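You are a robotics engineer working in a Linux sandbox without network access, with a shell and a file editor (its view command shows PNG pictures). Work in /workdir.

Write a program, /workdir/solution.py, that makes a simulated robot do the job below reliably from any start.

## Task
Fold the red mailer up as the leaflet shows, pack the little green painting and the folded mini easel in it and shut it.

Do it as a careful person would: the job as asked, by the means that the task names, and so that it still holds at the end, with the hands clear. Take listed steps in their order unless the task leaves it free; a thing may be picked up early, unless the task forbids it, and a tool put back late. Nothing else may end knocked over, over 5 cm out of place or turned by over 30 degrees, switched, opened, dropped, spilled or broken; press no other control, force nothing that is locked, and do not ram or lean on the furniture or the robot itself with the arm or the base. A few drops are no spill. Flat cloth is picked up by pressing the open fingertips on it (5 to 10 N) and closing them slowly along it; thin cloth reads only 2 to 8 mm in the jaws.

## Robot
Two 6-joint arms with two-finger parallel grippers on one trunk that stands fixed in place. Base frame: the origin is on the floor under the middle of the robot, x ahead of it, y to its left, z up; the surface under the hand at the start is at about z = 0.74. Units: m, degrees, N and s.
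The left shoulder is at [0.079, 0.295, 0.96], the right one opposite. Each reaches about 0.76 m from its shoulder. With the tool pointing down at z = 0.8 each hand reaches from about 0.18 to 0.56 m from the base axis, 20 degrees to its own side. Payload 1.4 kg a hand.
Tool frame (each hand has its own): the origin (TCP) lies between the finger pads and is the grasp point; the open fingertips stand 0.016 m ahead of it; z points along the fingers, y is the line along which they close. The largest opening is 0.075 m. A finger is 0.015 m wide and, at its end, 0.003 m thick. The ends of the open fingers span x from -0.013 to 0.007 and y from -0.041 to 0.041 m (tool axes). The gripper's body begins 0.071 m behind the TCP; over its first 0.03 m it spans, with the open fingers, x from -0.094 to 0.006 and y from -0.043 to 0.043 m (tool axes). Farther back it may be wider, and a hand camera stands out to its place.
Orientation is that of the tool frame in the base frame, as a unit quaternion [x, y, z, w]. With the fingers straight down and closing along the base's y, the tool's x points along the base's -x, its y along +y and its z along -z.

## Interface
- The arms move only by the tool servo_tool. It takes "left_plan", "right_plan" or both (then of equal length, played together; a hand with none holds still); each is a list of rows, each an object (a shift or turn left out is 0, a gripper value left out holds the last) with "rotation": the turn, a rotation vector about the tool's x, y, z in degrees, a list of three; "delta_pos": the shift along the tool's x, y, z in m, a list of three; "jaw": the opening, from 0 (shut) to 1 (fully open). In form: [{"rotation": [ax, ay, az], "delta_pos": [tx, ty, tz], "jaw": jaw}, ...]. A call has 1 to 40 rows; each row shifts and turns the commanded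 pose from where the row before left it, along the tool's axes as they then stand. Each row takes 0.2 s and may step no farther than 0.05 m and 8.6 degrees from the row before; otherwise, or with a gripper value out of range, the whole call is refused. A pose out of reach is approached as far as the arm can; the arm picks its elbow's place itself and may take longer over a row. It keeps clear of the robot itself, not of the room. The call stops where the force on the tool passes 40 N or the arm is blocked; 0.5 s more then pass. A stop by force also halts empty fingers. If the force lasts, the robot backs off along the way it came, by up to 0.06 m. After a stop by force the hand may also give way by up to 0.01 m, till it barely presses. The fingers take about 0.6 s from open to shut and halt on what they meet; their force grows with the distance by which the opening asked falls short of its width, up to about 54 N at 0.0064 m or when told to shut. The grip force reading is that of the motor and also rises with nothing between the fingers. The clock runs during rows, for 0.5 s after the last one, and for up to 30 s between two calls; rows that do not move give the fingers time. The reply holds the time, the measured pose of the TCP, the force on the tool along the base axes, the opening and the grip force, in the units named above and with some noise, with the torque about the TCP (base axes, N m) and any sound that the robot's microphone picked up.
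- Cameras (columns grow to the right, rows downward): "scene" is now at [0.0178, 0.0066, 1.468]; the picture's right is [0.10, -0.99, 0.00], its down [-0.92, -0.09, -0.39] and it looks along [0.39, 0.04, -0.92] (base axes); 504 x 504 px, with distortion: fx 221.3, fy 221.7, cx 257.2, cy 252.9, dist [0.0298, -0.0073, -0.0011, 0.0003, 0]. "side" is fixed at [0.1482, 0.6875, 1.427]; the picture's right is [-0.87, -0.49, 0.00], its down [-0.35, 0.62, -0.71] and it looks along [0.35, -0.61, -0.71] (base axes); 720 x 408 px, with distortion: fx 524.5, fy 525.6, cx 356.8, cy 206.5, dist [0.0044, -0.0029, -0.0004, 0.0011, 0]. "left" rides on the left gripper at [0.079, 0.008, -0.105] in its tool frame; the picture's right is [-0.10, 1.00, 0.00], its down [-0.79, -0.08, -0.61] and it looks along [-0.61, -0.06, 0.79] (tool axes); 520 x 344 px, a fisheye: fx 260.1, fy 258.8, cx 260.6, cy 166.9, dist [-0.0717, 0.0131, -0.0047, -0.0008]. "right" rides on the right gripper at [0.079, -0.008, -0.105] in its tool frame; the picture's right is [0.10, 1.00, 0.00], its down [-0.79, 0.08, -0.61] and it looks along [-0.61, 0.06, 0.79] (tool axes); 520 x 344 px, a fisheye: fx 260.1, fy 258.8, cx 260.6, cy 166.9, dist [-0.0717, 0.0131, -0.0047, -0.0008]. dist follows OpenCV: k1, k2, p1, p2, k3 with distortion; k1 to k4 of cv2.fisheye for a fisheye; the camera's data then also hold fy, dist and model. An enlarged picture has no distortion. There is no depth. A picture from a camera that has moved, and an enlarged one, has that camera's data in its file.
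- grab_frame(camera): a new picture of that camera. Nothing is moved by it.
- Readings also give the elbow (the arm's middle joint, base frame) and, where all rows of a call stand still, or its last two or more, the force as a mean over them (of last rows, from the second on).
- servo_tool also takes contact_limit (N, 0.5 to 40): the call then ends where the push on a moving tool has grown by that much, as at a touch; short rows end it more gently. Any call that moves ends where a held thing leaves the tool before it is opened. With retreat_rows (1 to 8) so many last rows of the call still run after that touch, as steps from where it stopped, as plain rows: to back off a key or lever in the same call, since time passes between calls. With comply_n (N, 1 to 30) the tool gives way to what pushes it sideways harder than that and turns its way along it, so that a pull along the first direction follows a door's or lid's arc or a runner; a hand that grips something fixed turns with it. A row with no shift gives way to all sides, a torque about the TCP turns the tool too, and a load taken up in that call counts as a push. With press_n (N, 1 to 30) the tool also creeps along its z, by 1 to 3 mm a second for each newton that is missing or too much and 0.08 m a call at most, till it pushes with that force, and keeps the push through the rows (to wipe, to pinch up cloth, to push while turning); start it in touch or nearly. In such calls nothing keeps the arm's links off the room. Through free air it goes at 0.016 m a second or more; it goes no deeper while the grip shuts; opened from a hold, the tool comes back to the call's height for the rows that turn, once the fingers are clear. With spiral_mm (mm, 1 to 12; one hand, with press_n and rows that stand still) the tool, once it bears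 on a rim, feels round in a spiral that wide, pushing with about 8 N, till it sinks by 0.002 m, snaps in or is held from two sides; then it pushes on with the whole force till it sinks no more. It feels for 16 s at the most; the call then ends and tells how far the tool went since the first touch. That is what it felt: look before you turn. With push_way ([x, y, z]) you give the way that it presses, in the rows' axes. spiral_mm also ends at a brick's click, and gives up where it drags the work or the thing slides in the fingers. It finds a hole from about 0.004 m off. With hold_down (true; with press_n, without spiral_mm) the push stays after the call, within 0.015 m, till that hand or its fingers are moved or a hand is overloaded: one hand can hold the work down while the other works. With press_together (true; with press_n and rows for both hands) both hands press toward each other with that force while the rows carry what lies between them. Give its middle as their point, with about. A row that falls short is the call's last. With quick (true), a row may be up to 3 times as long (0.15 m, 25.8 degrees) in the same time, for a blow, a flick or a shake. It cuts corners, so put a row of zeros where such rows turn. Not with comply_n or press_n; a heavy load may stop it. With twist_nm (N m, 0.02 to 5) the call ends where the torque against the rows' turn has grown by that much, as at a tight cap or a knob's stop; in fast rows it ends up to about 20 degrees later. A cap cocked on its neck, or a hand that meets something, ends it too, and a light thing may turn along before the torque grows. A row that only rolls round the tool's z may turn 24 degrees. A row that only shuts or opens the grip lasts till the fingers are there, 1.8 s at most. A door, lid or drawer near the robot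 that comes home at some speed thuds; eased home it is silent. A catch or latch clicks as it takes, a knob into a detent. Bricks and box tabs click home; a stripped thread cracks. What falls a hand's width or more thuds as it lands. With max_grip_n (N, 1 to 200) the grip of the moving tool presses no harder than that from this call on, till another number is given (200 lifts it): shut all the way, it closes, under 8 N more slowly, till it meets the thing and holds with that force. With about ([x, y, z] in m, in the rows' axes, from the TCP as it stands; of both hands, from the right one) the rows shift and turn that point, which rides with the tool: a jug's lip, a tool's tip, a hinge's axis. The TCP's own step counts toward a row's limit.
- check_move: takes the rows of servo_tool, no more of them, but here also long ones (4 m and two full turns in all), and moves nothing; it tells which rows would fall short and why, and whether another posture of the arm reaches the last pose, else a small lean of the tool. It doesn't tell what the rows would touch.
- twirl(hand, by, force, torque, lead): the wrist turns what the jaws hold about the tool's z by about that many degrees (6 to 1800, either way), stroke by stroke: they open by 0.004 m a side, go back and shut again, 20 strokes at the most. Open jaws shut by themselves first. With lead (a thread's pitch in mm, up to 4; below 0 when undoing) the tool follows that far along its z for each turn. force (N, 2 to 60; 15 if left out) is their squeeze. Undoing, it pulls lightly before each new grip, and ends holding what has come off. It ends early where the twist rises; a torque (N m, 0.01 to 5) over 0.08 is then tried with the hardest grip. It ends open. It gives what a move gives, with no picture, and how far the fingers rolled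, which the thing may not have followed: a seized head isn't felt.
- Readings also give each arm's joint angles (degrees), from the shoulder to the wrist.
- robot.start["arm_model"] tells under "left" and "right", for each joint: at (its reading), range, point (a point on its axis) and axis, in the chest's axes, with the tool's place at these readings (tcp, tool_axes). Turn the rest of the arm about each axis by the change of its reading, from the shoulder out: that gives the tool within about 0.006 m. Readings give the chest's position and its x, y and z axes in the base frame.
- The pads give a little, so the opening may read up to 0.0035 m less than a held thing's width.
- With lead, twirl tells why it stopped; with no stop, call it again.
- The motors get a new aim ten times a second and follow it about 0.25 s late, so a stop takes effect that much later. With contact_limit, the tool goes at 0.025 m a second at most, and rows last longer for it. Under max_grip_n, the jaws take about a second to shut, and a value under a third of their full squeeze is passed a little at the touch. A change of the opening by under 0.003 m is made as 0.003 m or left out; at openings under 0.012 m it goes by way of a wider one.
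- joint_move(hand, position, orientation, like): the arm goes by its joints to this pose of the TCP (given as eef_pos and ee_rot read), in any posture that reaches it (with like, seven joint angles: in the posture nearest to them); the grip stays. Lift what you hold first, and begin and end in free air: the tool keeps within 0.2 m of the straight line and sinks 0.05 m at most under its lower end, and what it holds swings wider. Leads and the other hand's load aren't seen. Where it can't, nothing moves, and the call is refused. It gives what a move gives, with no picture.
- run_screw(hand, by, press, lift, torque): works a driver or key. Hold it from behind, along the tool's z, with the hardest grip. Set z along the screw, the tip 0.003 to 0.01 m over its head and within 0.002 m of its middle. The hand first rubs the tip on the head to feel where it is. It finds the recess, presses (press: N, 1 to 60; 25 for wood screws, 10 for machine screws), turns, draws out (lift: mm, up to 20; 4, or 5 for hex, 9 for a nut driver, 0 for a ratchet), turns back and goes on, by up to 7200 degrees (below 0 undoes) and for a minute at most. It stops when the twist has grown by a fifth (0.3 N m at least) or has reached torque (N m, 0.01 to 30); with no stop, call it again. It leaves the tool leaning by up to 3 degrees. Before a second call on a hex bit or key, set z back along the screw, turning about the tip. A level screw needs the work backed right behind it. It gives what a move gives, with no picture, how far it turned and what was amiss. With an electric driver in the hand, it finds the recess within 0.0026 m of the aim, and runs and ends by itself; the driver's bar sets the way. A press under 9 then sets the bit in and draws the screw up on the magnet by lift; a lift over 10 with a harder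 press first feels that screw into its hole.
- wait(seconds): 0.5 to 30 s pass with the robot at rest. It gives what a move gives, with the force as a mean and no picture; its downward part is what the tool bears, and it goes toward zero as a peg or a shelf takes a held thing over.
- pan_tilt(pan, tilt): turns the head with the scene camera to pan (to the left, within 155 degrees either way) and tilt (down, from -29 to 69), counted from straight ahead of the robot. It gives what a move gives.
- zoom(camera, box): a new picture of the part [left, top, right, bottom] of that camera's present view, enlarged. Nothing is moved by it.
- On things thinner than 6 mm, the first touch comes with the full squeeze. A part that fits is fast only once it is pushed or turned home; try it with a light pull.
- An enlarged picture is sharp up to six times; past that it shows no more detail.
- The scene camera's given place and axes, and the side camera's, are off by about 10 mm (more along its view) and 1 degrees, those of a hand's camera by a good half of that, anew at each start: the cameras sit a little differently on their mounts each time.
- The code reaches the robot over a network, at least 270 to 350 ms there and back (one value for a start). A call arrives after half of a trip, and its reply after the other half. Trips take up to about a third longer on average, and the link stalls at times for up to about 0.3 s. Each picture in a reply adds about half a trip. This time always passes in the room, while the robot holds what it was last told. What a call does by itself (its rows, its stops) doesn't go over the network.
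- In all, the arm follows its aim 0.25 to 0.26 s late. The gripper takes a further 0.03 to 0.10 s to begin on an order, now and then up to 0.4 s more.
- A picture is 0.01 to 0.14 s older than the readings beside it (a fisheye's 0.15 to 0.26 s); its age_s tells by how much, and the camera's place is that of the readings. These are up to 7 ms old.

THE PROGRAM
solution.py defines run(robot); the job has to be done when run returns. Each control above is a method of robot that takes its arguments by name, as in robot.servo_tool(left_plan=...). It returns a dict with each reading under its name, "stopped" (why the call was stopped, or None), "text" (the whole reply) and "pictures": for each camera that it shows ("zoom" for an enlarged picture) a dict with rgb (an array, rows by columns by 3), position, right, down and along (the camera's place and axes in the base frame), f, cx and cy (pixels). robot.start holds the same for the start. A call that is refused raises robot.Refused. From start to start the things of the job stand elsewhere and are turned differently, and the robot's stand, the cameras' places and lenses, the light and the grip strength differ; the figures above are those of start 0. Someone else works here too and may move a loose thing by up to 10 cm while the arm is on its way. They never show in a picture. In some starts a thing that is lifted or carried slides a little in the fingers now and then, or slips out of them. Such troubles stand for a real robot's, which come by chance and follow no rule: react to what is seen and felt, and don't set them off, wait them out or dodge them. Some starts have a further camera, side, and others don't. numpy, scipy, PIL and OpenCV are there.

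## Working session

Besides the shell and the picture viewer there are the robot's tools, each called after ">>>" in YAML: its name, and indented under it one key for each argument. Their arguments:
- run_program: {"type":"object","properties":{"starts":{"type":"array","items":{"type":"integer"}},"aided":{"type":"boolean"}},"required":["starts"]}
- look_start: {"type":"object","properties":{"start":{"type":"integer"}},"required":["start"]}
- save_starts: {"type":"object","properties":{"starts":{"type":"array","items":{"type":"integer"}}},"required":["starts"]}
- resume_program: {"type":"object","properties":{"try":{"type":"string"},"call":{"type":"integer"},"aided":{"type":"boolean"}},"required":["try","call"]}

Start 0 reads:
t: 0.0
left_eef_pos: [0.3253, 0.2268, 0.9524]
left_ee_rot: [0.003, 1.0, 0.003, 0.003]
left_force: [-1.1, 0.3, -0.1]
left_moment: [0.02, -0.01, -0.03]
left_finger_gap: 0.0751
left_grip_force: 0.0
left_joint angles: [13.5, 10.0, 0.0, 99.9, 69.8, 90.4, 13.1]
left_elbow: [0.1239, 0.285, 1.22]
right_eef_pos: [0.2841, -0.4263, 0.9515]
right_ee_rot: [0.004, 1.0, -0.001, -0.005]
right_force: [-0.4, -0.5, -0.3]
right_moment: [0.02, 0.02, -0.02]
right_finger_gap: 0.0751
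right_grip_force: 0.1
right_joint angles: [-25.1, 6.2, 0.0, 104.7, 69.6, 90.4, -24.7]
right_elbow: [0.1039, -0.3212, 1.2222]
chest position: [-0.0001, -0.0001, 0.9601]
chest axes: [[1.0, 0.0, 0.0], [0.0, 1.0, 0.0], [0.0, 0.0, 1.0]]
head pan, tilt: [5.9, 67.0]
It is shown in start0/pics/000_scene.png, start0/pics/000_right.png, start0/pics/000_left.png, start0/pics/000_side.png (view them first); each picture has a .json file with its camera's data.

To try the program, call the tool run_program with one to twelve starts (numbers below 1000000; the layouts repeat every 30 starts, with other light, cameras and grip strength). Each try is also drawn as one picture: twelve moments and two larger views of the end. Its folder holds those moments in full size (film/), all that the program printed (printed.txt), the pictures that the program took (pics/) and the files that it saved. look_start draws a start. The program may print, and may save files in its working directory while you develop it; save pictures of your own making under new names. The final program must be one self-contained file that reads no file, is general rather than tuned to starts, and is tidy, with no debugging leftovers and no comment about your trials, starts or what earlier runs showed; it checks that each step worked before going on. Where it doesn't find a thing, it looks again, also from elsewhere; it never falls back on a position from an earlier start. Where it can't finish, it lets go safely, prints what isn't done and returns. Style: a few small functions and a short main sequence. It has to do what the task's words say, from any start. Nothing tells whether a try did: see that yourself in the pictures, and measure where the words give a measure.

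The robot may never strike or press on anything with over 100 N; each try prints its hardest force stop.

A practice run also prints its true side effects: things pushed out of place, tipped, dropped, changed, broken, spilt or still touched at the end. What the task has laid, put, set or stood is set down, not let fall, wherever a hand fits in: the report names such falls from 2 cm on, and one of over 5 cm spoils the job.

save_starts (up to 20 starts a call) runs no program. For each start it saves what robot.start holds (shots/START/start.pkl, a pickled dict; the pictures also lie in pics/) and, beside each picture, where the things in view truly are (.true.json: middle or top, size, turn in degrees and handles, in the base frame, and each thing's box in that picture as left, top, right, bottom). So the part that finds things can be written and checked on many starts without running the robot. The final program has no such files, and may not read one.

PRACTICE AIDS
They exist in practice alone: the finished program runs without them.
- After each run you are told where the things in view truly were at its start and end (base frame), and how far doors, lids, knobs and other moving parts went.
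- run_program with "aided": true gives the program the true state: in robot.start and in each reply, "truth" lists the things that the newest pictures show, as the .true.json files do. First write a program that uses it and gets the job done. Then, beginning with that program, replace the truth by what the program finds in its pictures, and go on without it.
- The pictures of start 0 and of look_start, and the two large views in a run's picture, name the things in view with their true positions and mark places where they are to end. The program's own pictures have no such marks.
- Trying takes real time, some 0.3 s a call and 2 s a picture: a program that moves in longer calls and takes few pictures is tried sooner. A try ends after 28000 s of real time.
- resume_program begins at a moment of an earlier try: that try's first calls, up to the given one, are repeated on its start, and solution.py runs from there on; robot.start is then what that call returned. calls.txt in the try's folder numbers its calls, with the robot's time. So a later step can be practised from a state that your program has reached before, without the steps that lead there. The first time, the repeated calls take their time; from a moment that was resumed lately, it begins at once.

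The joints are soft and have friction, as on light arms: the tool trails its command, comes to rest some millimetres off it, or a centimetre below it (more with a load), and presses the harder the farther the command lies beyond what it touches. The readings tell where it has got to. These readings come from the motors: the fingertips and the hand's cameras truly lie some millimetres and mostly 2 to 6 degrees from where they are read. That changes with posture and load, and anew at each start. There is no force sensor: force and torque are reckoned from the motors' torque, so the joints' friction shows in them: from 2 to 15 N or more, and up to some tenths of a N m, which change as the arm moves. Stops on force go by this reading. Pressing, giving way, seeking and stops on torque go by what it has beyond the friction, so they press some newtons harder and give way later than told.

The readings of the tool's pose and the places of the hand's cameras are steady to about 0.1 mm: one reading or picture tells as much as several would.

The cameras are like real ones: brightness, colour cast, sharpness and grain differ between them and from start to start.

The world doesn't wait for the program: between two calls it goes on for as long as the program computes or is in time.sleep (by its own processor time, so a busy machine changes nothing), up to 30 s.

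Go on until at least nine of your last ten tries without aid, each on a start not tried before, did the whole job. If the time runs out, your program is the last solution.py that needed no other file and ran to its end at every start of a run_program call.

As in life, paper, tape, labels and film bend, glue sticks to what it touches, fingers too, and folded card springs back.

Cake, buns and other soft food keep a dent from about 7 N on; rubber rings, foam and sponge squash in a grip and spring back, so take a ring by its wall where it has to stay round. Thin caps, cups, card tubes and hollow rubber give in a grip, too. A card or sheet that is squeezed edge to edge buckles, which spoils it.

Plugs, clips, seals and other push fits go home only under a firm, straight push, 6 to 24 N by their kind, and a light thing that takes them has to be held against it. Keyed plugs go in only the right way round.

```bash
cd /workdir; ls -laR . | head -50; cat start0/pics/*.json; nproc; python3 -c "import numpy, scipy, cv2; print(numpy.__version__, scipy.__version__, cv2.__version__)"; pip list 2>/dev/null
```

```text
.:
total 16
drwxr-xr-x  4 agent agent 4096 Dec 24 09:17 .
drwxr-xr-x 22 root  root  4096 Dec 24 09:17 ..
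drwxr-xr-x  2 agent agent 4096 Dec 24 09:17 pics
drwxr-xr-x  3 agent agent 4096 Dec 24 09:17 start0

./pics:
total 8
drwxr-xr-x 2 agent agent 4096 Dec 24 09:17 .
drwxr-xr-x 4 agent agent 4096 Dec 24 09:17 ..

./start0:
total 12
drwxr-xr-x 3 agent agent 4096 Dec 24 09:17 .
drwxr-xr-x 4 agent agent 4096 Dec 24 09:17 ..
drwxr-xr-x 2 agent agent 4096 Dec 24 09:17 pics

./start0/pics:
total 1388
drwxr-xr-x 2 agent agent   4096 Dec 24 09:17 .
drwxr-xr-x 3 agent agent   4096 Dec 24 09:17 ..
-rw-r--r-- 1 agent agent    275 Jan  1  1970 000_left.json
-rw-r--r-- 1 agent agent 280620 Jan  1  1970 000_left.png
-rw-r--r-- 1 agent agent    273 Jan  1  1970 000_right.json
-rw-r--r-- 1 agent agent 239411 Jan  1  1970 000_right.png
-rw-r--r-- 1 agent agent    275 Jan  1  1970 000_scene.json
-rw-r--r-- 1 agent agent 376094 Jan  1  1970 000_scene.png
-rw-r--r-- 1 agent agent    277 Jan  1  1970 000_side.json
-rw-r--r-- 1 agent agent 494866 Jan  1  1970 000_side.png
{"position": [0.245, 0.2353, 1.0558], "right": [0.1043, 0.9945, 0.0056], "down": [0.7822, -0.0855, 0.617], "along": [0.6142, -0.0599, -0.7869], "f": 260.1, "cx": 260.6, "cy": 166.9, "fy": 258.8, "dist": [-0.0717, 0.0131, -0.0047, -0.0008], "model": "fisheye", "age_s": 0.181}{"position": [0.2061, -0.434, 1.057], "right": [-0.09, 0.9959, -0.0012], "down": [0.7935, 0.0725, 0.6042], "along": [0.6018, 0.0533, -0.7969], "f": 260.1, "cx": 260.6, "cy": 166.9, "fy": 258.8, "dist": [-0.0717, 0.0131, -0.0047, -0.0008], "model": "fisheye", "age_s": 0.23}{"position": [0.0178, 0.0066, 1.468], "right": [0.103, -0.9947, 0.0], "down": [-0.9154, -0.0948, -0.3913], "along": [0.3892, 0.0403, -0.9203], "f": 221.3, "cx": 257.2, "cy": 252.9, "fy": 221.7, "dist": [0.0298, -0.0073, -0.0011, 0.0003, 0], "model": "radial", "age_s": 0.049}{"position": [0.1482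, 0.6875, 1.427], "right": [-0.8698, -0.4934, 0.0], "down": [-0.3496, 0.6164, -0.7056], "along": [0.3481, -0.6137, -0.7086], "f": 524.5, "cx": 356.8, "cy": 206.5, "fy": 525.6, "dist": [0.0044, -0.0029, -0.0004, 0.0011, 0], "model": "radial", "age_s": 0.032}2
2.3.5 1.16.1 4.12.0
```

View /workdir/start0/pics/000_scene.png

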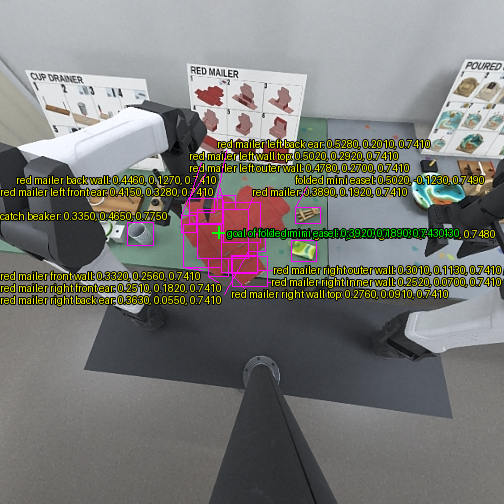

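View /workdir/start0/pics/000_right.png

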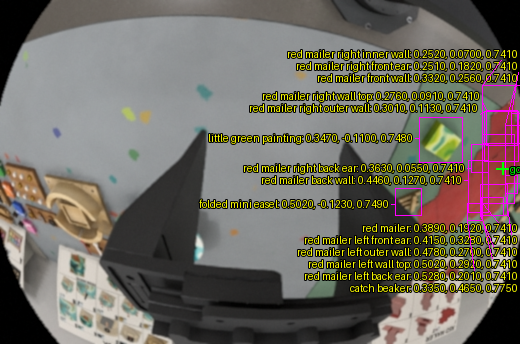

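View /workdir/start0/pics/000_left.png

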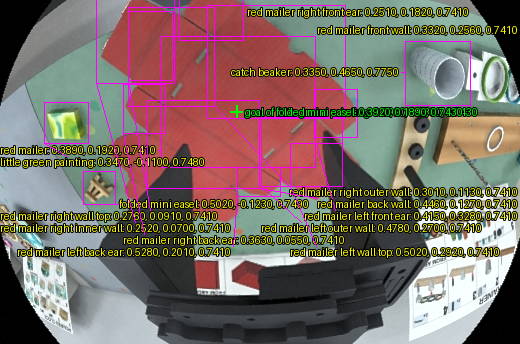

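View /workdir/start0/pics/000_side.png

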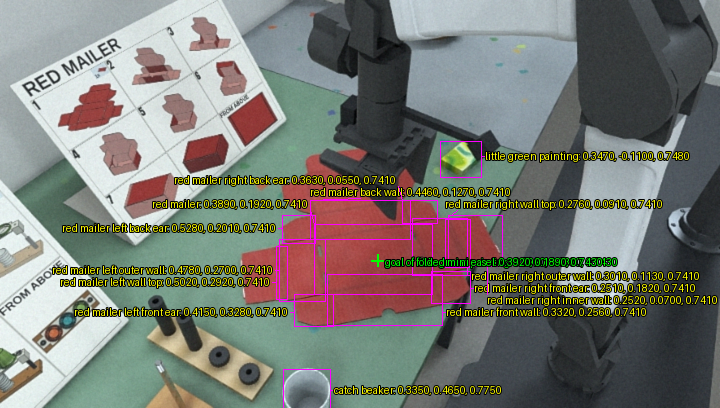

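>>> save_starts:
  starts: [0,1,2,3,4,5,6,7,8,9,10,11,12,13,14,15,16,17,18,19]

```text
shots/0: start.pkl, pics/000_scene.true.json, pics/000_right.true.json, pics/000_left.true.json, pics/000_side.true.json
shots/1: start.pkl, pics/000_scene.true.json, pics/000_right.true.json, pics/000_left.true.json, pics/000_side.true.json
shots/2: start.pkl, pics/000_scene.true.json, pics/000_right.true.json, pics/000_left.true.json, pics/000_side.true.json
shots/3: start.pkl, pics/000_scene.true.json, pics/000_right.true.json, pics/000_left.true.json, pics/000_side.true.json
shots/4: start.pkl, pics/000_scene.true.json, pics/000_right.true.json, pics/000_left.true.json, pics/000_side.true.json
shots/5: start.pkl, pics/000_scene.true.json, pics/000_right.true.json, pics/000_left.true.json, pics/000_side.true.json
shots/6: start.pkl, pics/000_scene.true.json, pics/000_right.true.json, pics/000_left.true.json, pics/000_side.true.json
shots/7: start.pkl, pics/000_scene.true.json, pics/000_right.true.json, pics/000_left.true.json, pics/000_side.true.json
shots/8: start.pkl, pics/000_scene.true.json, pics/000_right.true.json, pics/000_left.true.json, pics/000_side.true.json
shots/9: start.pkl, pics/000_scene.true.json, pics/000_right.true.json, pics/000_left.true.json, pics/000_side.true.json
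shots/10: start.pkl, pics/000_scene.true.json, pics/000_right.true.json, pics/000_left.true.json, pics/000_side.true.json
shots/11: start.pkl, pics/000_scene.true.json, pics/000_right.true.json, pics/000_left.true.json, pics/000_side.true.json
shots/12: start.pkl, pics/000_scene.true.json, pics/000_right.true.json, pics/000_left.true.json, pics/000_side.true.json
shots/13: start.pkl, pics/000_scene.true.json, pics/000_right.true.json, pics/000_left.true.json, pics/000_side.true.json
shots/14: start.pkl, pics/000_scene.true.json, pics/000_right.true.json, pics/000_left.true.json, pics/000_side.true.json
shots/15: start.pkl, pics/000_scene.true.json, pics/000_right.true.json, pics/000_left.true.json, pics/000_side.true.json
shots/16: start.pkl, pics/000_scene.true.json, pics/000_right.true.json, pics/000_left.true.json, pics/000_side.true.json
shots/17: start.pkl, pics/000_scene.true.json, pics/000_right.true.json, pics/000_left.true.json, pics/000_side.true.json
shots/18: start.pkl, pics/000_scene.true.json, pics/000_right.true.json, pics/000_left.true.json, pics/000_side.true.json
shots/19: start.pkl, pics/000_scene.true.json, pics/000_right.true.json, pics/000_left.true.json, pics/000_side.true.json
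```

```bash
cd /workdir; ls shots/0 shots/0/pics; cat shots/0/pics/000_scene.true.json | python3 -m json.tool --compact; python3 -c "
import pickle
d=pickle.load(open('shots/0/start.pkl','rb'))
for k,v in d.items():
    if k=='pictures':
        for c,p in v.items(): print(c,{a:(b if a!='rgb' else b.shape) for a,b in p.items()})
    else: print(k,':',v)
"
```

```text
shots/0:
pics
start.pkl

shots/0/pics:
000_left.json
000_left.png
000_left.true.json
000_right.json
000_right.png
000_right.true.json
000_scene.json
000_scene.png
000_scene.true.json
000_side.json
000_side.png
000_side.true.json
{"time_s":0.0,"things":[{"name":"red mailer","centre":[0.389,0.192,0.741],"size":[0.176,0.113,0.003],"yaw":-138.0,"tilt":0,"foot_top_z":[0.74,0.743],"box":[197,209,248,258]},{"name":"little green painting","centre":[0.347,-0.11,0.748],"size":[0.052,0.075,0.017],"yaw":-13.0,"tilt":0,"foot_top_z":[0.74,0.757],"box":[291,240,316,261]},{"name":"red mailer inside","top":[0.392,0.189,0.743],"size":[0.132,0.086],"yaw":-138.0},{"name":"folded mini easel","centre":[0.502,-0.123,0.749],"size":[0.048,0.09,0.018],"yaw":-153.0,"tilt":0,"foot_top_z":[0.74,0.758],"box":[295,207,320,223]},{"name":"red mailer front wall","centre":[0.332,0.256,0.741],"moves":"turns","axis":[0.75,0.66,0.0],"pivot":[0.352,0.234,0.741],"now":0.0,"shut_open":[90.0,0.0],"box":[183,224,221,267]},{"name":"red mailer right front ear","centre":[0.251,0.182,0.741],"handles":[[0.239,0.166,0.741]],"moves":"turns","axis":[-0.66,0.75,0.0],"pivot":[0.268,0.2,0.741],"now":-0.0,"shut_open":[90.0,0.0],"box":[208,258,228,276]},{"name":"red mailer right outer wall","centre":[0.301,0.113,0.741],"moves":"turns","axis":[-0.66,0.75,0.0],"pivot":[0.323,0.133,0.741],"now":-0.0,"shut_open":[90.0,0.0],"box":[221,242,257,272]},{"name":"red mailer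 left front ear","centre":[0.415,0.328,0.741],"handles":[[0.432,0.338,0.741]],"moves":"turns","axis":[0.66,-0.75,0.0],"pivot":[0.395,0.313,0.741],"now":-0.0,"shut_open":[90.0,0.0],"box":[181,215,196,232]},{"name":"red mailer right wall top","centre":[0.276,0.091,0.741],"moves":"turns","axis":[-0.66,0.75,0.0],"pivot":[0.279,0.094,0.741],"now":0.0,"shut_open":[90.0,0.0],"box":[231,255,257,273]},{"name":"red mailer back wall","centre":[0.446,0.127,0.741],"moves":"turns","axis":[-0.75,-0.66,0.0],"pivot":[0.427,0.149,0.741],"now":-0.0,"shut_open":[90.0,0.0],"box":[223,202,260,242]},{"name":"red mailer left outer wall","centre":[0.478,0.27,0.741],"moves":"turns","axis":[0.66,-0.75,0.0],"pivot":[0.455,0.25,0.741],"now":-0.0,"shut_open":[90.0,0.0],"box":[189,198,222,223]},{"name":"red mailer right inner wall","centre":[0.252,0.07,0.741],"handles":[[0.236,0.056,0.741]],"moves":"turns","axis":[-0.66,0.75,0.0],"pivot":[0.274,0.089,0.741],"now":0.0,"shut_open":[90.0,0.0],"box":[232,256,267,286]},{"name":"red mailer right back ear","centre":[0.363,0.055,0.741],"handles":[[0.346,0.045,0.741]],"moves":"turns","axis":[-0.66,0.75,0.0],"pivot":[0.383,0.07,0.741],"now":0.0,"shut_open":[90.0,0.0],"box":[248,234,265,251]},{"name":"red mailer left wall top","centre":[0.502,0.292,0.741],"moves":"turns","axis":[0.66,-0.75,0.0],"pivot":[0.499,0.289,0.741],"now":0.0,"shut_open":[90.0,0.0],"box":[189,198,214,212]},{"name":"red mailer left back ear","centre":[0.528,0.201,0.741],"handles":[[0.54,0.217,0.741]],"moves":"turns","axis":[0.66,-0.75,0.0],"pivot":[0.51,0.183,0.741],"now":0.0,"shut_open":[90.0,0.0],"box":[217,195,235,209]},{"name":"catch beaker","centre":[0.335,0.465,0.775],"size":[0.058,0.057,0.07],"yaw":-90.0,"tilt":0,"foot_top_z":[0.74,0.81],"box":[127,222,153,245]}]}
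stopped : None
text : t: 0.0
left_eef_pos: [0.3253, 0.2268, 0.9524]
left_ee_rot: [0.003, 1.0, 0.003, 0.003]
left_force: [-1.1, 0.3, -0.1]
left_moment: [0.02, -0.01, -0.03]
left_finger_gap: 0.0751
left_grip_force: 0.0
left_joint angles: [13.5, 10.0, 0.0, 99.9, 69.8, 90.4, 13.1]
left_elbow: [0.1239, 0.285, 1.22]
right_eef_pos: [0.2841, -0.4263, 0.9515]
right_ee_rot: [0.004, 1.0, -0.001, -0.005]
right_force: [-0.4, -0.5, -0.3]
right_moment: [0.02, 0.02, -0.02]
right_finger_gap: 0.0751
right_grip_force: 0.1
right_joint angles: [-25.1, 6.2, 0.0, 104.7, 69.6, 90.4, -24.7]
right_elbow: [0.1039, -0.3212, 1.2222]
chest position: [-0.0001, -0.0001, 0.9601]
chest axes: [[1.0, 0.0, 0.0], [0.0, 1.0, 0.0], [0.0, 0.0, 1.0]]
head pan, tilt: [5.9, 67.0]
t : 0.0
left_eef_pos : [0.3253, 0.2268, 0.9524]
left_ee_rot : [0.003, 1.0, 0.003, 0.003]
left_force : [-1.1, 0.3, -0.1]
left_moment : [0.02, -0.01, -0.03]
left_finger_gap : 0.0751
left_grip_force : 0.0
left_joint angles : [13.5, 10.0, 0.0, 99.9, 69.8, 90.4, 13.1]
left_elbow : [0.1239, 0.285, 1.22]
right_eef_pos : [0.2841, -0.4263, 0.9515]
right_ee_rot : [0.004, 1.0, -0.001, -0.005]
right_force : [-0.4, -0.5, -0.3]
right_moment : [0.02, 0.02, -0.02]
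right_finger_gap : 0.0751
right_grip_force : 0.1
right_joint angles : [-25.1, 6.2, 0.0, 104.7, 69.6, 90.4, -24.7]
right_elbow : [0.1039, -0.3212, 1.2222]
chest position : [-0.0001, -0.0001, 0.9601]
chest axes : [[1.0, 0.0, 0.0], [0.0, 1.0, 0.0], [0.0, 0.0, 1.0]]
head pan, tilt : [5.9, 67.0]
scene {'position': array([0.0178, 0.0066, 1.468 ]), 'right': array([ 0.103 , -0.9947,  0.    ]), 'down': array([-0.9154, -0.0948, -0.3913]), 'along': array([ 0.3892,  0.0403, -0.9203]), 'f': 221.3, 'cx': 257.2, 'cy': 252.9, 'fy': 221.7, 'dist': array([ 0.0298, -0.0073, -0.0011,  0.0003,  0.    ]), 'model': 'radial', 'age_s': 0.049, 'rgb': (504, 504, 3)}
right {'position': array([ 0.2061, -0.434 ,  1.057 ]), 'right': array([-0.09  ,  0.9959, -0.0012]), 'down': array([0.7935, 0.0725, 0.6042]), 'along': array([ 0.6018,  0.0533, -0.7969]), 'f': 260.1, 'cx': 260.6, 'cy': 166.9, 'fy': 258.8, 'dist': array([-0.0717,  0.0131, -0.0047, -0.0008]), 'model': 'fisheye', 'age_s': 0.23, 'rgb': (344, 520, 3)}
left {'position': array([0.245 , 0.2353, 1.0558]), 'right': array([0.1043, 0.9945, 0.0056]), 'down': array([ 0.7822, -0.0855,  0.617 ]), 'along': array([ 0.6142, -0.0599, -0.7869]), 'f': 260.1, 'cx': 260.6, 'cy': 166.9, 'fy': 258.8, 'dist': array([-0.0717,  0.0131, -0.0047, -0.0008]), 'model': 'fisheye', 'age_s': 0.181, 'rgb': (344, 520, 3)}
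side {'position': array([0.1482, 0.6875, 1.427 ]), 'right': array([-0.8698, -0.4934,  0.    ]), 'down': array([-0.3496,  0.6164, -0.7056]), 'along': array([ 0.3481, -0.6137, -0.7086]), 'f': 524.5, 'cx': 356.8, 'cy': 206.5, 'fy': 525.6, 'dist': array([ 0.0044, -0.0029, -0.0004,  0.0011,  0.    ]), 'model': 'radial', 'age_s': 0.032, 'rgb': (408, 720, 3)}
arm_model : {'left': {'at': [13.55, 10.0, 0.0, 99.91, 69.82, 90.38, 13.15], 'range': [[-148.0, 173.0], [-88.0, 118.0], [0.0, 0.0], [2.0, 175.0], [-88.0, 88.0], [2.0, 178.0], [-118.0, 118.0]], 'point': [[0.06, 0.3, -0.0409], [0.0794, 0.2953, 0.0], [0.0794, 0.2953, 0.0], [0.124, 0.2846, 0.26], [0.3678, 0.2258, 0.233], [0.4066, 0.2165, 0.1591], [0.3684, 0.2259, 0.1237]], 'axis': [[0.0, 0.0, -1.0], [0.2342, 0.9722, 0.0], [0.0, 0.0, 0.0], [0.2342, 0.9722, 0.0], [0.2342, 0.9722, 0.0], [0.9722, -0.2342, 0.0047], [-0.0061, -0.0053, 1.0]], 'slides': [False, False, False, False, False, False, False], 'tcp': [0.3252, 0.2269, -0.0076], 'tool_axes': [[-1.0, 0.007, -0.0061], [0.0069, 1.0, 0.0053], [0.0061, 0.0053, -1.0]]}, 'right': {'at': [-25.11, 6.19, 0.0, 104.7, 69.62, 90.36, -24.68], 'range': [[-148.0, 173.0], [-88.0, 118.0], [0.0, 0.0], [2.0, 175.0], [-88.0, 88.0], [2.0, 178.0], [-118.0, 118.0]], 'point': [[0.06, -0.3, -0.0409], [0.0781, -0.3085, 0.0], [0.0781, -0.3085, 0.0], [0.1039, -0.3205, 0.2625], [0.3305, -0.4268, 0.2312], [0.3657, -0.4433, 0.1568], [0.3295, -0.4266, 0.1219]], 'axis': [[0.0, 0.0, 1.0], [0.4244, 0.9055, 0.0], [0.0, 0.0, 0.0], [0.4244, 0.9055, 0.0], [0.4244, 0.9055, 0.0], [-0.9054, 0.4244, 0.0089], [-0.0107, -0.0019, -0.9999]], 'slides': [False, False, False, False, False, False, False], 'tcp': [0.2841, -0.4265, -0.0086], 'tool_axes': [[-0.9999, 0.0076, 0.0107], [0.0076, 1.0, -0.002], [-0.0107, -0.0019, -0.9999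]]}}
```

>>> save_starts:
  starts: [20,21,22,23,24,25,26,27,28,29]

```text
shots/20: start.pkl, pics/000_scene.true.json, pics/000_right.true.json, pics/000_left.true.json, pics/000_side.true.json
shots/21: start.pkl, pics/000_scene.true.json, pics/000_right.true.json, pics/000_left.true.json, pics/000_side.true.json
shots/22: start.pkl, pics/000_scene.true.json, pics/000_right.true.json, pics/000_left.true.json, pics/000_side.true.json
shots/23: start.pkl, pics/000_scene.true.json, pics/000_right.true.json, pics/000_left.true.json, pics/000_side.true.json
shots/24: start.pkl, pics/000_scene.true.json, pics/000_right.true.json, pics/000_left.true.json, pics/000_side.true.json
shots/25: start.pkl, pics/000_scene.true.json, pics/000_right.true.json, pics/000_left.true.json, pics/000_side.true.json
shots/26: start.pkl, pics/000_scene.true.json, pics/000_right.true.json, pics/000_left.true.json, pics/000_side.true.json
shots/27: start.pkl, pics/000_scene.true.json, pics/000_right.true.json, pics/000_left.true.json, pics/000_side.true.json
shots/28: start.pkl, pics/000_scene.true.json, pics/000_right.true.json, pics/000_left.true.json, pics/000_side.true.json
shots/29: start.pkl, pics/000_scene.true.json, pics/000_right.true.json, pics/000_left.true.json, pics/000_side.true.json
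```

```bash
cd /workdir; cat > summ.py <<'E'
import json,pickle,glob
for s in range(30):
    T={}
    for f in glob.glob(f'shots/{s}/pics/*.true.json'):
        for t in json.load(open(f))['things']: T[t['name']]=t
    d=pickle.load(open(f'shots/{s}/start.pkl','rb'))
    print(s, list(d['pictures']), d['left_eef_pos'],d['right_eef_pos'],d['chest position'],d['head pan, tilt'])
    for n,t in T.items():
        if 'moves' not in t: print('    ',n,t.get('centre',t.get('top')),t['size'],t['yaw'],t.get('foot_top_z'))
    print('    ',len([1 for t in T.values() if 'moves' in t]))
E
python3 summ.py
```

```text
0 ['scene', 'right', 'left', 'side'] [0.3253, 0.2268, 0.9524] [0.2841, -0.4263, 0.9515] [-0.0001, -0.0001, 0.9601] [5.9, 67.0]
     red mailer [0.389, 0.192, 0.741] [0.176, 0.113, 0.003] -138.0 [0.74, 0.743]
     little green painting [0.347, -0.11, 0.748] [0.052, 0.075, 0.017] -13.0 [0.74, 0.757]
     red mailer inside [0.392, 0.189, 0.743] [0.132, 0.086] -138.0 None
     folded mini easel [0.502, -0.123, 0.749] [0.048, 0.09, 0.018] -153.0 [0.74, 0.758]
     catch beaker [0.335, 0.465, 0.775] [0.058, 0.057, 0.07] -90.0 [0.74, 0.81]
     11
1 ['scene', 'right', 'left', 'side'] [0.2623, 0.0814, 0.9864] [0.2875, -0.1698, 1.0229] [0.0001, -0.0001, 0.96] [-5.3, 63.8]
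     red mailer [0.3, 0.062, 0.741] [0.176, 0.113, 0.003] -66.0 [0.74, 0.743]
     little green painting [0.33, -0.217, 0.748] [0.052, 0.075, 0.017] 172.0 [0.74, 0.757]
     red mailer inside [0.303, 0.064, 0.743] [0.132, 0.086] -66.0 None
     folded mini easel [0.509, -0.091, 0.749] [0.048, 0.09, 0.018] 114.0 [0.74, 0.758]
     12
2 ['scene', 'right', 'left', 'side'] [0.3172, 0.238, 0.9515] [0.2937, -0.4106, 0.9495] [-0.0001, -0.0001, 0.9601] [-1.3, 53.7]
     red mailer [0.495, 0.261, 0.741] [0.176, 0.113, 0.003] -75.0 [0.74, 0.743]
     little green painting [0.464, -0.078, 0.748] [0.052, 0.075, 0.017] -67.0 [0.74, 0.757]
     red mailer inside [0.499, 0.262, 0.743] [0.132, 0.086] -75.0 None
     folded mini easel [0.581, -0.082, 0.749] [0.048, 0.09, 0.018] -31.0 [0.74, 0.758]
     catch beaker [0.435, 0.515, 0.775] [0.058, 0.057, 0.07] -90.0 [0.74, 0.81]
     11
3 ['scene', 'right', 'left', 'side'] [0.358, 0.1673, 0.9529] [0.261, -0.458, 0.9966] [0.0001, -0.0001, 0.9601] [-2.7, 55.5]
     red mailer [0.398, 0.115, 0.741] [0.176, 0.113, 0.003] -72.0 [0.74, 0.743]
     little green painting [0.334, -0.217, 0.748] [0.052, 0.075, 0.017] 57.0 [0.74, 0.757]
     red mailer inside [0.402, 0.116, 0.743] [0.132, 0.086] -72.0 None
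     folded mini easel [0.616, -0.11, 0.749] [0.048, 0.09, 0.018] -168.0 [0.74, 0.758]
     catch beaker [0.335, 0.365, 0.775] [0.058, 0.057, 0.07] -90.0 [0.74, 0.81]
     thumb nut [0.431, 0.365, 0.757] [0.027, 0.027, 0.015] -90.0 [0.75, 0.765]
     10
4 ['scene', 'right', 'left', 'side'] [0.29, 0.1687, 1.0135] [0.2784, -0.4305, 0.9888] [-0.0001, 0.0001, 0.9598] [11.8, 61.4]
     red mailer [0.392, 0.179, 0.741] [0.176, 0.113, 0.003] -72.0 [0.74, 0.743]
     little green painting [0.411, -0.176, 0.748] [0.052, 0.075, 0.017] -127.0 [0.74, 0.757]
     red mailer inside [0.396, 0.18, 0.743] [0.132, 0.086] -72.0 None
     folded mini easel [0.686, -0.047, 0.749] [0.048, 0.09, 0.018] -78.0 [0.74, 0.758]
     12
5 ['scene', 'right', 'left', 'side'] [0.3272, 0.2217, 0.9516] [0.378, -0.4432, 0.9509] [0.0002, -0.0001, 0.9599] [12.0, 64.2]
     red mailer [0.384, 0.215, 0.741] [0.176, 0.113, 0.003] -75.0 [0.74, 0.743]
     little green painting [0.294, -0.011, 0.748] [0.052, 0.075, 0.017] -44.0 [0.74, 0.757]
     red mailer inside [0.388, 0.216, 0.743] [0.132, 0.086] -75.0 None
     folded mini easel [0.467, -0.094, 0.749] [0.048, 0.09, 0.018] -11.0 [0.74, 0.758]
     poured clock face [0.565, -0.585, 0.788] [0.18, 0.18, 0.006] -90.0 [0.785, 0.791]
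     11
6 ['scene', 'right', 'left', 'side'] [0.3013, 0.1448, 0.9876] [0.3307, -0.5208, 0.9526] [0.0001, -0.0, 0.96] [3.2, 65.6]
     red mailer [0.366, 0.111, 0.741] [0.176, 0.113, 0.003] -90.0 [0.74, 0.743]
     little green painting [0.324, -0.174, 0.748] [0.052, 0.075, 0.017] 96.0 [0.74, 0.757]
     red mailer inside [0.37, 0.111, 0.743] [0.132, 0.086] -90.0 None
     folded mini easel [0.523, -0.134, 0.749] [0.048, 0.09, 0.018] -38.0 [0.74, 0.758]
     12
7 ['scene', 'right', 'left', 'side'] [0.2669, 0.0662, 0.98] [0.3591, -0.1642, 0.9521] [-0.0, 0.0001, 0.96] [-6.5, 59.8]
     red mailer [0.374, 0.071, 0.741] [0.176, 0.113, 0.003] -69.0 [0.74, 0.743]
     little green painting [0.409, -0.216, 0.748] [0.052, 0.075, 0.017] 157.0 [0.74, 0.757]
     red mailer inside [0.378, 0.073, 0.743] [0.132, 0.086] -69.0 None
     folded mini easel [0.616, -0.144, 0.749] [0.048, 0.09, 0.018] -81.0 [0.74, 0.758]
     12
8 ['scene', 'right', 'left', 'side'] [0.2444, 0.4747, 1.0191] [0.2731, -0.444, 1.0156] [-0.0001, -0.0, 0.9599] [-2.7, 61.4]
     red mailer [0.522, 0.159, 0.741] [0.176, 0.113, 0.003] 149.0 [0.74, 0.743]
     little green painting [0.355, -0.166, 0.748] [0.052, 0.075, 0.017] -46.0 [0.74, 0.757]
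     red mailer inside [0.52, 0.155, 0.743] [0.132, 0.086] 149.0 None
     folded mini easel [0.646, -0.095, 0.749] [0.048, 0.09, 0.018] 149.0 [0.74, 0.758]
     catch beaker [0.335, 0.415, 0.775] [0.058, 0.057, 0.07] -90.0 [0.74, 0.81]
     drain hopper [0.335, 0.64, 0.765] [0.32, 0.084, 0.05] -90.0 [0.74, 0.79]
     thumb nut [0.483, 0.415, 0.757] [0.027, 0.027, 0.015] -90.0 [0.75, 0.765]
     spacer tube [0.579, 0.415, 0.787] [0.019, 0.019, 0.075] -90.0 [0.75, 0.825]
     peg board [0.505, 0.415, 0.753] [0.05, 0.19, 0.026] -90.0 [0.74, 0.766]
     4
9 ['scene', 'right', 'left', 'side'] [0.2895, 0.166, 1.0032] [0.342, -0.5063, 0.9531] [0.0002, -0.0, 0.9599] [-9.5, 56.3]
     red mailer [0.374, 0.127, 0.741] [0.176, 0.113, 0.003] -101.0 [0.74, 0.743]
     little green painting [0.402, -0.157, 0.748] [0.052, 0.075, 0.017] 43.0 [0.74, 0.757]
     red mailer inside [0.378, 0.126, 0.743] [0.132, 0.086] -101.0 None
     folded mini easel [0.514, -0.09, 0.749] [0.048, 0.09, 0.018] 87.0 [0.74, 0.758]
     poured clock face [0.615, -0.585, 0.788] [0.18, 0.18, 0.006] -90.0 [0.785, 0.791]
     11
10 ['scene', 'right', 'left', 'side'] [0.2859, 0.1759, 1.0155] [0.3459, -0.4956, 0.9494] [-0.0001, -0.0, 0.9601] [17.6, 66.8]
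     red mailer [0.473, 0.159, 0.741] [0.176, 0.113, 0.003] -95.0 [0.74, 0.743]
     little green painting [0.449, -0.148, 0.748] [0.052, 0.075, 0.017] 38.0 [0.74, 0.757]
     red mailer inside [0.477, 0.159, 0.743] [0.132, 0.086] -95.0 None
     folded mini easel [0.646, -0.089, 0.749] [0.048, 0.09, 0.018] -153.0 [0.74, 0.758]
     12
11 ['scene', 'right', 'left', 'side'] [0.3499, 0.4898, 0.9527] [0.3052, -0.1355, 1.0121] [-0.0001, -0.0, 0.96] [-23.8, 58.0]
     red mailer [0.429, 0.031, 0.741] [0.176, 0.113, 0.003] -59.0 [0.74, 0.743]
     little green painting [0.661, -0.153, 0.748] [0.052, 0.075, 0.017] -136.0 [0.74, 0.757]
     red mailer inside [0.432, 0.033, 0.743] [0.132, 0.086] -59.0 None
     folded mini easel [0.363, -0.212, 0.749] [0.048, 0.09, 0.018] -133.0 [0.74, 0.758]
     drain hopper [0.385, 0.59, 0.765] [0.32, 0.084, 0.05] -90.0 [0.74, 0.79]
     catch beaker [0.385, 0.365, 0.775] [0.058, 0.057, 0.07] -90.0 [0.74, 0.81]
     thumb nut [0.533, 0.365, 0.757] [0.027, 0.027, 0.015] -90.0 [0.75, 0.765]
     spacer tube [0.629, 0.365, 0.787] [0.019, 0.019, 0.075] -90.0 [0.75, 0.825]
     peg board [0.555, 0.365, 0.753] [0.05, 0.19, 0.026] -90.0 [0.74, 0.766]
     5
12 ['scene', 'right', 'left', 'side'] [0.3134, 0.1156, 0.9764] [0.3721, -0.2136, 0.9518] [-0.0001, -0.0001, 0.9599] [-0.2, 61.3]
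     red mailer [0.404, 0.097, 0.741] [0.176, 0.113, 0.003] -74.0 [0.74, 0.743]
     little green painting [0.337, -0.159, 0.748] [0.052, 0.075, 0.017] 163.0 [0.74, 0.757]
     red mailer inside [0.408, 0.098, 0.743] [0.132, 0.086] -74.0 None
     folded mini easel [0.527, -0.196, 0.749] [0.048, 0.09, 0.018] -141.0 [0.74, 0.758]
     12
13 ['scene', 'right', 'left', 'side'] [0.2666, 0.4482, 0.9782] [0.2531, -0.4732, 0.994] [-0.0001, 0.0001, 0.9597] [1.8, 53.1]
     red mailer [0.462, 0.108, 0.741] [0.176, 0.113, 0.003] -71.0 [0.74, 0.743]
     little green painting [0.419, -0.216, 0.748] [0.052, 0.075, 0.017] -75.0 [0.74, 0.757]
     red mailer inside [0.466, 0.109, 0.743] [0.132, 0.086] -71.0 None
     folded mini easel [0.533, -0.232, 0.749] [0.048, 0.09, 0.018] 112.0 [0.74, 0.758]
     catch beaker [0.385, 0.365, 0.775] [0.058, 0.057, 0.07] -90.0 [0.74, 0.81]
     drain hopper [0.385, 0.59, 0.765] [0.32, 0.084, 0.05] -90.0 [0.74, 0.79]
     thumb nut [0.533, 0.365, 0.757] [0.027, 0.027, 0.015] -90.0 [0.75, 0.765]
     spacer tube [0.629, 0.365, 0.787] [0.019, 0.019, 0.075] -90.0 [0.75, 0.825]
     peg board [0.555, 0.365, 0.753] [0.05, 0.19, 0.026] -90.0 [0.74, 0.766]
     5
14 ['scene', 'right', 'left', 'side'] [0.3682, 0.4616, 0.9498] [0.3586, -0.239, 0.9519] [0.0001, 0.0001, 0.96] [-15.2, 58.1]
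     red mailer [0.397, 0.016, 0.741] [0.176, 0.113, 0.003] -98.0 [0.74, 0.743]
     little green painting [0.405, -0.271, 0.748] [0.052, 0.075, 0.017] 179.0 [0.74, 0.757]
     red mailer inside [0.401, 0.016, 0.743] [0.132, 0.086] -98.0 None
     folded mini easel [0.51, -0.235, 0.749] [0.048, 0.09, 0.018] -61.0 [0.74, 0.758]
     drain hopper [0.335, 0.54, 0.765] [0.32, 0.084, 0.05] -90.0 [0.74, 0.79]
     catch beaker [0.335, 0.315, 0.775] [0.058, 0.057, 0.07] -90.0 [0.74, 0.81]
     thumb nut [0.483, 0.315, 0.757] [0.027, 0.027, 0.015] -90.0 [0.75, 0.765]
     spacer tube [0.579, 0.315, 0.787] [0.019, 0.019, 0.075] -90.0 [0.75, 0.825]
     peg board [0.505, 0.315, 0.753] [0.05, 0.19, 0.026] -90.0 [0.74, 0.766]
     5
15 ['scene', 'right', 'left', 'side'] [0.3437, 0.1949, 0.952] [0.3448, -0.5014, 0.9516] [0.0001, 0.0, 0.9599] [5.3, 65.0]
     red mailer [0.504, 0.153, 0.741] [0.176, 0.113, 0.003] -69.0 [0.74, 0.743]
     little green painting [0.42, -0.125, 0.748] [0.052, 0.075, 0.017] 120.0 [0.74, 0.757]
     red mailer inside [0.508, 0.154, 0.743] [0.132, 0.086] -69.0 None
     folded mini easel [0.513, -0.128, 0.749] [0.048, 0.09, 0.018] 6.0 [0.74, 0.758]
     catch beaker [0.385, 0.465, 0.775] [0.058, 0.057, 0.07] -90.0 [0.74, 0.81]
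     thumb nut [0.481, 0.465, 0.757] [0.027, 0.027, 0.015] -90.0 [0.75, 0.765]
     10
16 ['scene', 'right', 'left', 'side'] [0.3086, 0.1273, 0.9518] [0.2748, -0.4418, 1.0213] [0.0001, -0.0002, 0.9598] [20.6, 57.0]
     red mailer [0.383, 0.153, 0.741] [0.176, 0.113, 0.003] -73.0 [0.74, 0.743]
     little green painting [0.588, -0.13, 0.748] [0.052, 0.075, 0.017] -179.0 [0.74, 0.757]
     red mailer inside [0.387, 0.155, 0.743] [0.132, 0.086] -73.0 None
     folded mini easel [0.408, -0.134, 0.749] [0.048, 0.09, 0.018] 75.0 [0.74, 0.758]
     12
17 ['scene', 'right', 'left', 'side'] [0.2609, 0.0801, 1.0167] [0.3106, -0.548, 0.9531] [-0.0001, -0.0001, 0.9599] [-7.2, 56.3]
     red mailer [0.39, 0.097, 0.741] [0.176, 0.113, 0.003] -169.0 [0.74, 0.743]
     little green painting [0.296, -0.206, 0.748] [0.052, 0.075, 0.017] -31.0 [0.74, 0.757]
     red mailer inside [0.391, 0.093, 0.743] [0.132, 0.086] -169.0 None
     folded mini easel [0.437, -0.234, 0.749] [0.048, 0.09, 0.018] 113.0 [0.74, 0.758]
     12
18 ['scene', 'right', 'left', 'side'] [0.3214, 0.0912, 0.9521] [0.2967, -0.5597, 0.9524] [-0.0, -0.0, 0.9601] [-9.4, 63.4]
     red mailer [0.317, 0.087, 0.741] [0.176, 0.113, 0.003] -98.0 [0.74, 0.743]
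     little green painting [0.511, -0.301, 0.748] [0.052, 0.075, 0.017] -161.0 [0.74, 0.757]
     red mailer inside [0.321, 0.087, 0.743] [0.132, 0.086] -98.0 None
     folded mini easel [0.404, -0.207, 0.749] [0.048, 0.09, 0.018] -170.0 [0.74, 0.758]
     12
19 ['scene', 'right', 'left', 'side'] [0.299, 0.1533, 0.9865] [0.3083, -0.1283, 0.9991] [-0.0001, -0.0001, 0.96] [-2.8, 57.4]
     red mailer [0.424, 0.086, 0.741] [0.176, 0.113, 0.003] -69.0 [0.74, 0.743]
     little green painting [0.396, -0.156, 0.748] [0.052, 0.075, 0.017] 66.0 [0.74, 0.757]
     red mailer inside [0.428, 0.088, 0.743] [0.132, 0.086] -69.0 None
     folded mini easel [0.658, -0.111, 0.749] [0.048, 0.09, 0.018] -142.0 [0.74, 0.758]
     catch beaker [0.385, 0.415, 0.775] [0.058, 0.057, 0.07] -90.0 [0.74, 0.81]
     11
20 ['scene', 'right', 'left', 'side'] [0.3453, 0.2823, 0.9518] [0.2878, -0.4129, 0.9777] [-0.0, 0.0001, 0.9599] [5.8, 56.3]
     red mailer [0.406, 0.198, 0.741] [0.176, 0.113, 0.003] -82.0 [0.74, 0.743]
     little green painting [0.284, -0.076, 0.748] [0.052, 0.075, 0.017] -156.0 [0.74, 0.757]
     red mailer inside [0.41, 0.198, 0.743] [0.132, 0.086] -82.0 None
     folded mini easel [0.466, -0.081, 0.749] [0.048, 0.09, 0.018] -99.0 [0.74, 0.758]
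     catch beaker [0.285, 0.465, 0.775] [0.058, 0.057, 0.07] -90.0 [0.74, 0.81]
     thumb nut [0.433, 0.465, 0.757] [0.027, 0.027, 0.015] -90.0 [0.75, 0.765]
     spacer tube [0.479, 0.465, 0.787] [0.019, 0.019, 0.075] -90.0 [0.75, 0.825]
     8
21 ['scene', 'right', 'left', 'side'] [0.3296, 0.3089, 0.9517] [0.3763, -0.446, 0.9507] [-0.0, -0.0, 0.96] [22.4, 68.8]
     red mailer [0.445, 0.24, 0.741] [0.176, 0.113, 0.003] -67.0 [0.74, 0.743]
     little green painting [0.68, -0.009, 0.748] [0.052, 0.075, 0.017] -74.0 [0.74, 0.757]
     red mailer inside [0.449, 0.242, 0.743] [0.132, 0.086] -67.0 None
     folded mini easel [0.381, -0.058, 0.749] [0.048, 0.09, 0.018] 41.0 [0.74, 0.758]
     catch beaker [0.385, 0.515, 0.775] [0.058, 0.057, 0.07] -90.0 [0.74, 0.81]
     thumb nut [0.481, 0.515, 0.757] [0.027, 0.027, 0.015] -90.0 [0.75, 0.765]
     10
22 ['scene', 'right', 'left', 'side'] [0.2736, 0.2878, 0.9763] [0.301, -0.3901, 0.9513] [-0.0001, 0.0, 0.96] [10.5, 62.3]
     red mailer [0.458, 0.242, 0.741] [0.176, 0.113, 0.003] -58.0 [0.74, 0.743]
     little green painting [0.327, 0.071, 0.748] [0.052, 0.075, 0.017] -116.0 [0.74, 0.757]
     red mailer inside [0.461, 0.244, 0.743] [0.132, 0.086] -58.0 None
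     folded mini easel [0.468, -0.071, 0.749] [0.048, 0.09, 0.018] -104.0 [0.74, 0.758]
     catch beaker [0.335, 0.515, 0.775] [0.058, 0.057, 0.07] -90.0 [0.74, 0.81]
     thumb nut [0.483, 0.515, 0.757] [0.027, 0.027, 0.015] -90.0 [0.75, 0.765]
     9
23 ['scene', 'right', 'left', 'side'] [0.3595, 0.1638, 0.9527] [0.2586, -0.4614, 0.9738] [0.0, 0.0, 0.96] [1.2, 60.5]
     red mailer [0.477, 0.085, 0.741] [0.176, 0.113, 0.003] 19.0 [0.74, 0.743]
     little green painting [0.408, -0.145, 0.748] [0.052, 0.075, 0.017] -145.0 [0.74, 0.757]
     red mailer inside [0.476, 0.089, 0.743] [0.132, 0.086] 19.0 None
     folded mini easel [0.538, -0.124, 0.749] [0.048, 0.09, 0.018] -174.0 [0.74, 0.758]
     12
24 ['scene', 'right', 'left', 'side'] [0.2891, 0.1704, 0.9873] [0.2901, -0.4182, 0.9521] [-0.0, -0.0, 0.9599] [2.1, 67.9]
     red mailer [0.405, 0.209, 0.741] [0.176, 0.113, 0.003] -117.0 [0.74, 0.743]
     little green painting [0.563, -0.115, 0.748] [0.052, 0.075, 0.017] 3.0 [0.74, 0.757]
     red mailer inside [0.409, 0.207, 0.743] [0.132, 0.086] -117.0 None
     folded mini easel [0.536, -0.013, 0.749] [0.048, 0.09, 0.018] -83.0 [0.74, 0.758]
     12
25 ['scene', 'right', 'left', 'side'] [0.2826, 0.178, 1.0143] [0.3425, -0.5059, 0.9535] [0.0, -0.0002, 0.9602] [12.4, 66.4]
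     red mailer [0.417, 0.146, 0.741] [0.176, 0.113, 0.003] -119.0 [0.74, 0.743]
     little green painting [0.474, -0.16, 0.748] [0.052, 0.075, 0.017] -94.0 [0.74, 0.757]
     red mailer inside [0.421, 0.144, 0.743] [0.132, 0.086] -119.0 None
     folded mini easel [0.636, -0.119, 0.749] [0.048, 0.09, 0.018] -175.0 [0.74, 0.758]
     poured clock face [0.615, -0.635, 0.788] [0.18, 0.18, 0.006] -90.0 [0.785, 0.791]
     catch beaker [0.335, 0.415, 0.775] [0.058, 0.057, 0.07] -90.0 [0.74, 0.81]
     round rest [0.615, -0.635, 0.762] [0.11, 0.11, 0.045] -90.0 [0.74, 0.785]
     9
26 ['scene', 'right', 'left', 'side'] [0.2708, 0.0488, 0.9528] [0.2978, -0.2596, 0.9849] [-0.0001, -0.0001, 0.96] [-9.0, 57.4]
     red mailer [0.479, -0.042, 0.741] [0.176, 0.113, 0.003] 28.0 [0.74, 0.743]
     little green painting [0.405, -0.289, 0.748] [0.052, 0.075, 0.017] -106.0 [0.74, 0.757]
     red mailer inside [0.477, -0.038, 0.743] [0.132, 0.086] 28.0 None
     folded mini easel [0.592, -0.23, 0.749] [0.048, 0.09, 0.018] 96.0 [0.74, 0.758]
     catch beaker [0.335, 0.315, 0.775] [0.058, 0.057, 0.07] -90.0 [0.74, 0.81]
     11
27 ['scene', 'right', 'left', 'side'] [0.3059, 0.2522, 0.9744] [0.3822, -0.4332, 0.9475] [0.0, 0.0, 0.96] [11.9, 59.4]
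     red mailer [0.46, 0.263, 0.741] [0.176, 0.113, 0.003] -105.0 [0.74, 0.743]
     little green painting [0.465, -0.002, 0.748] [0.052, 0.075, 0.017] -82.0 [0.74, 0.757]
     red mailer inside [0.464, 0.262, 0.743] [0.132, 0.086] -105.0 None
     folded mini easel [0.626, -0.004, 0.749] [0.048, 0.09, 0.018] -88.0 [0.74, 0.758]
     catch beaker [0.385, 0.515, 0.775] [0.058, 0.057, 0.07] -90.0 [0.74, 0.81]
     poured clock face [0.665, -0.535, 0.788] [0.18, 0.18, 0.006] -90.0 [0.785, 0.791]
     10
28 ['scene', 'right', 'left', 'side'] [0.3138, 0.1145, 0.9519] [0.2636, -0.4546, 1.0191] [-0.0, 0.0, 0.9601] [-2.4, 52.5]
     red mailer [0.451, 0.143, 0.741] [0.176, 0.113, 0.003] -94.0 [0.74, 0.743]
     little green painting [0.535, -0.204, 0.748] [0.052, 0.075, 0.017] 55.0 [0.74, 0.757]
     red mailer inside [0.455, 0.142, 0.743] [0.132, 0.086] -94.0 None
     folded mini easel [0.655, -0.156, 0.749] [0.048, 0.09, 0.018] 100.0 [0.74, 0.758]
     12
29 ['scene', 'right', 'left', 'side'] [0.2643, 0.0715, 1.016] [0.3513, -0.2336, 0.952] [0.0, 0.0001, 0.9601] [-4.3, 56.4]
     red mailer [0.443, -0.004, 0.741] [0.176, 0.113, 0.003] -86.0 [0.74, 0.743]
     little green painting [0.659, -0.191, 0.748] [0.052, 0.075, 0.017] 83.0 [0.74, 0.757]
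     red mailer inside [0.447, -0.003, 0.743] [0.132, 0.086] -86.0 None
     folded mini easel [0.664, -0.301, 0.749] [0.048, 0.09, 0.018] -21.0 [0.74, 0.758]
     12
```

```bash
cd /workdir; mkdir -p tmp; cat > mont.py <<'E'
import pickle,numpy as np,cv2
for part in range(2):
    ims=[]
    for s in range(15*part,15*part+15):
        d=pickle.load(open(f'shots/{s}/start.pkl','rb'))
        p=d['pictures']['scene']
        # top view
        xs=np.linspace(0.95,0.05,360); ys=np.linspace(0.6,-0.4,400)
        X,Y=np.meshgrid(xs,ys,indexing='ij')
        P=np.stack([X,Y,0*X+0.74],-1).reshape(-1,3)-p['position']
        C=P@np.stack([p['right'],p['down'],p['along']],1)
        K=np.array([[p['f'],0,p['cx']],[0,p['fy'],p['cy']],[0,0,1]])
        uv,_=cv2.projectPoints(C,np.zeros(3),np.zeros(3),K,p['dist'])
        uv=uv.reshape(360,400,2).astype(np.float32)
        im=cv2.remap(p['rgb'],uv[...,0],uv[...,1],cv2.INTER_CUBIC)
        cv2.putText(im,str(s),(5,25),0,0.9,(255,255,0),2)
        ims.append(im)
    M=np.vstack([np.hstack(ims[i*5:i*5+5]) for i in range(3)])
    cv2.imwrite(f'tmp/m{part}.png',M[...,::-1])
E
python3 mont.py
cat > solution.py <<'E'
import numpy as np
def run(robot):
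    r=robot.joint_move(hand='left',position=[0.25,0.5,1.0],orientation=[0,1,0,0])
    print(r['text'])
    r=robot.pan_tilt(pan=5,tilt=45)
    print(r['text'], r['pictures'].keys())
    r=robot.grab_frame(camera='scene')
    r=robot.zoom(camera='scene',box=[190,150,310,270])
    r=robot.zoom(camera='side',box=[0,0,300,250])
    for b in ([20,40,180,150],[120,0,280,110],[60,100,220,220],[140,50,300,180]):
        r=robot.zoom(camera='side',box=b)
    r=robot.zoom(camera='side',box=[220,130,520,340])
    print(r['text'])
    r=robot.pan_tilt(pan=20,tilt=60)
    r=robot.zoom(camera='scene',box=[185,185,325,325])
E
```

```text
(no output)
```

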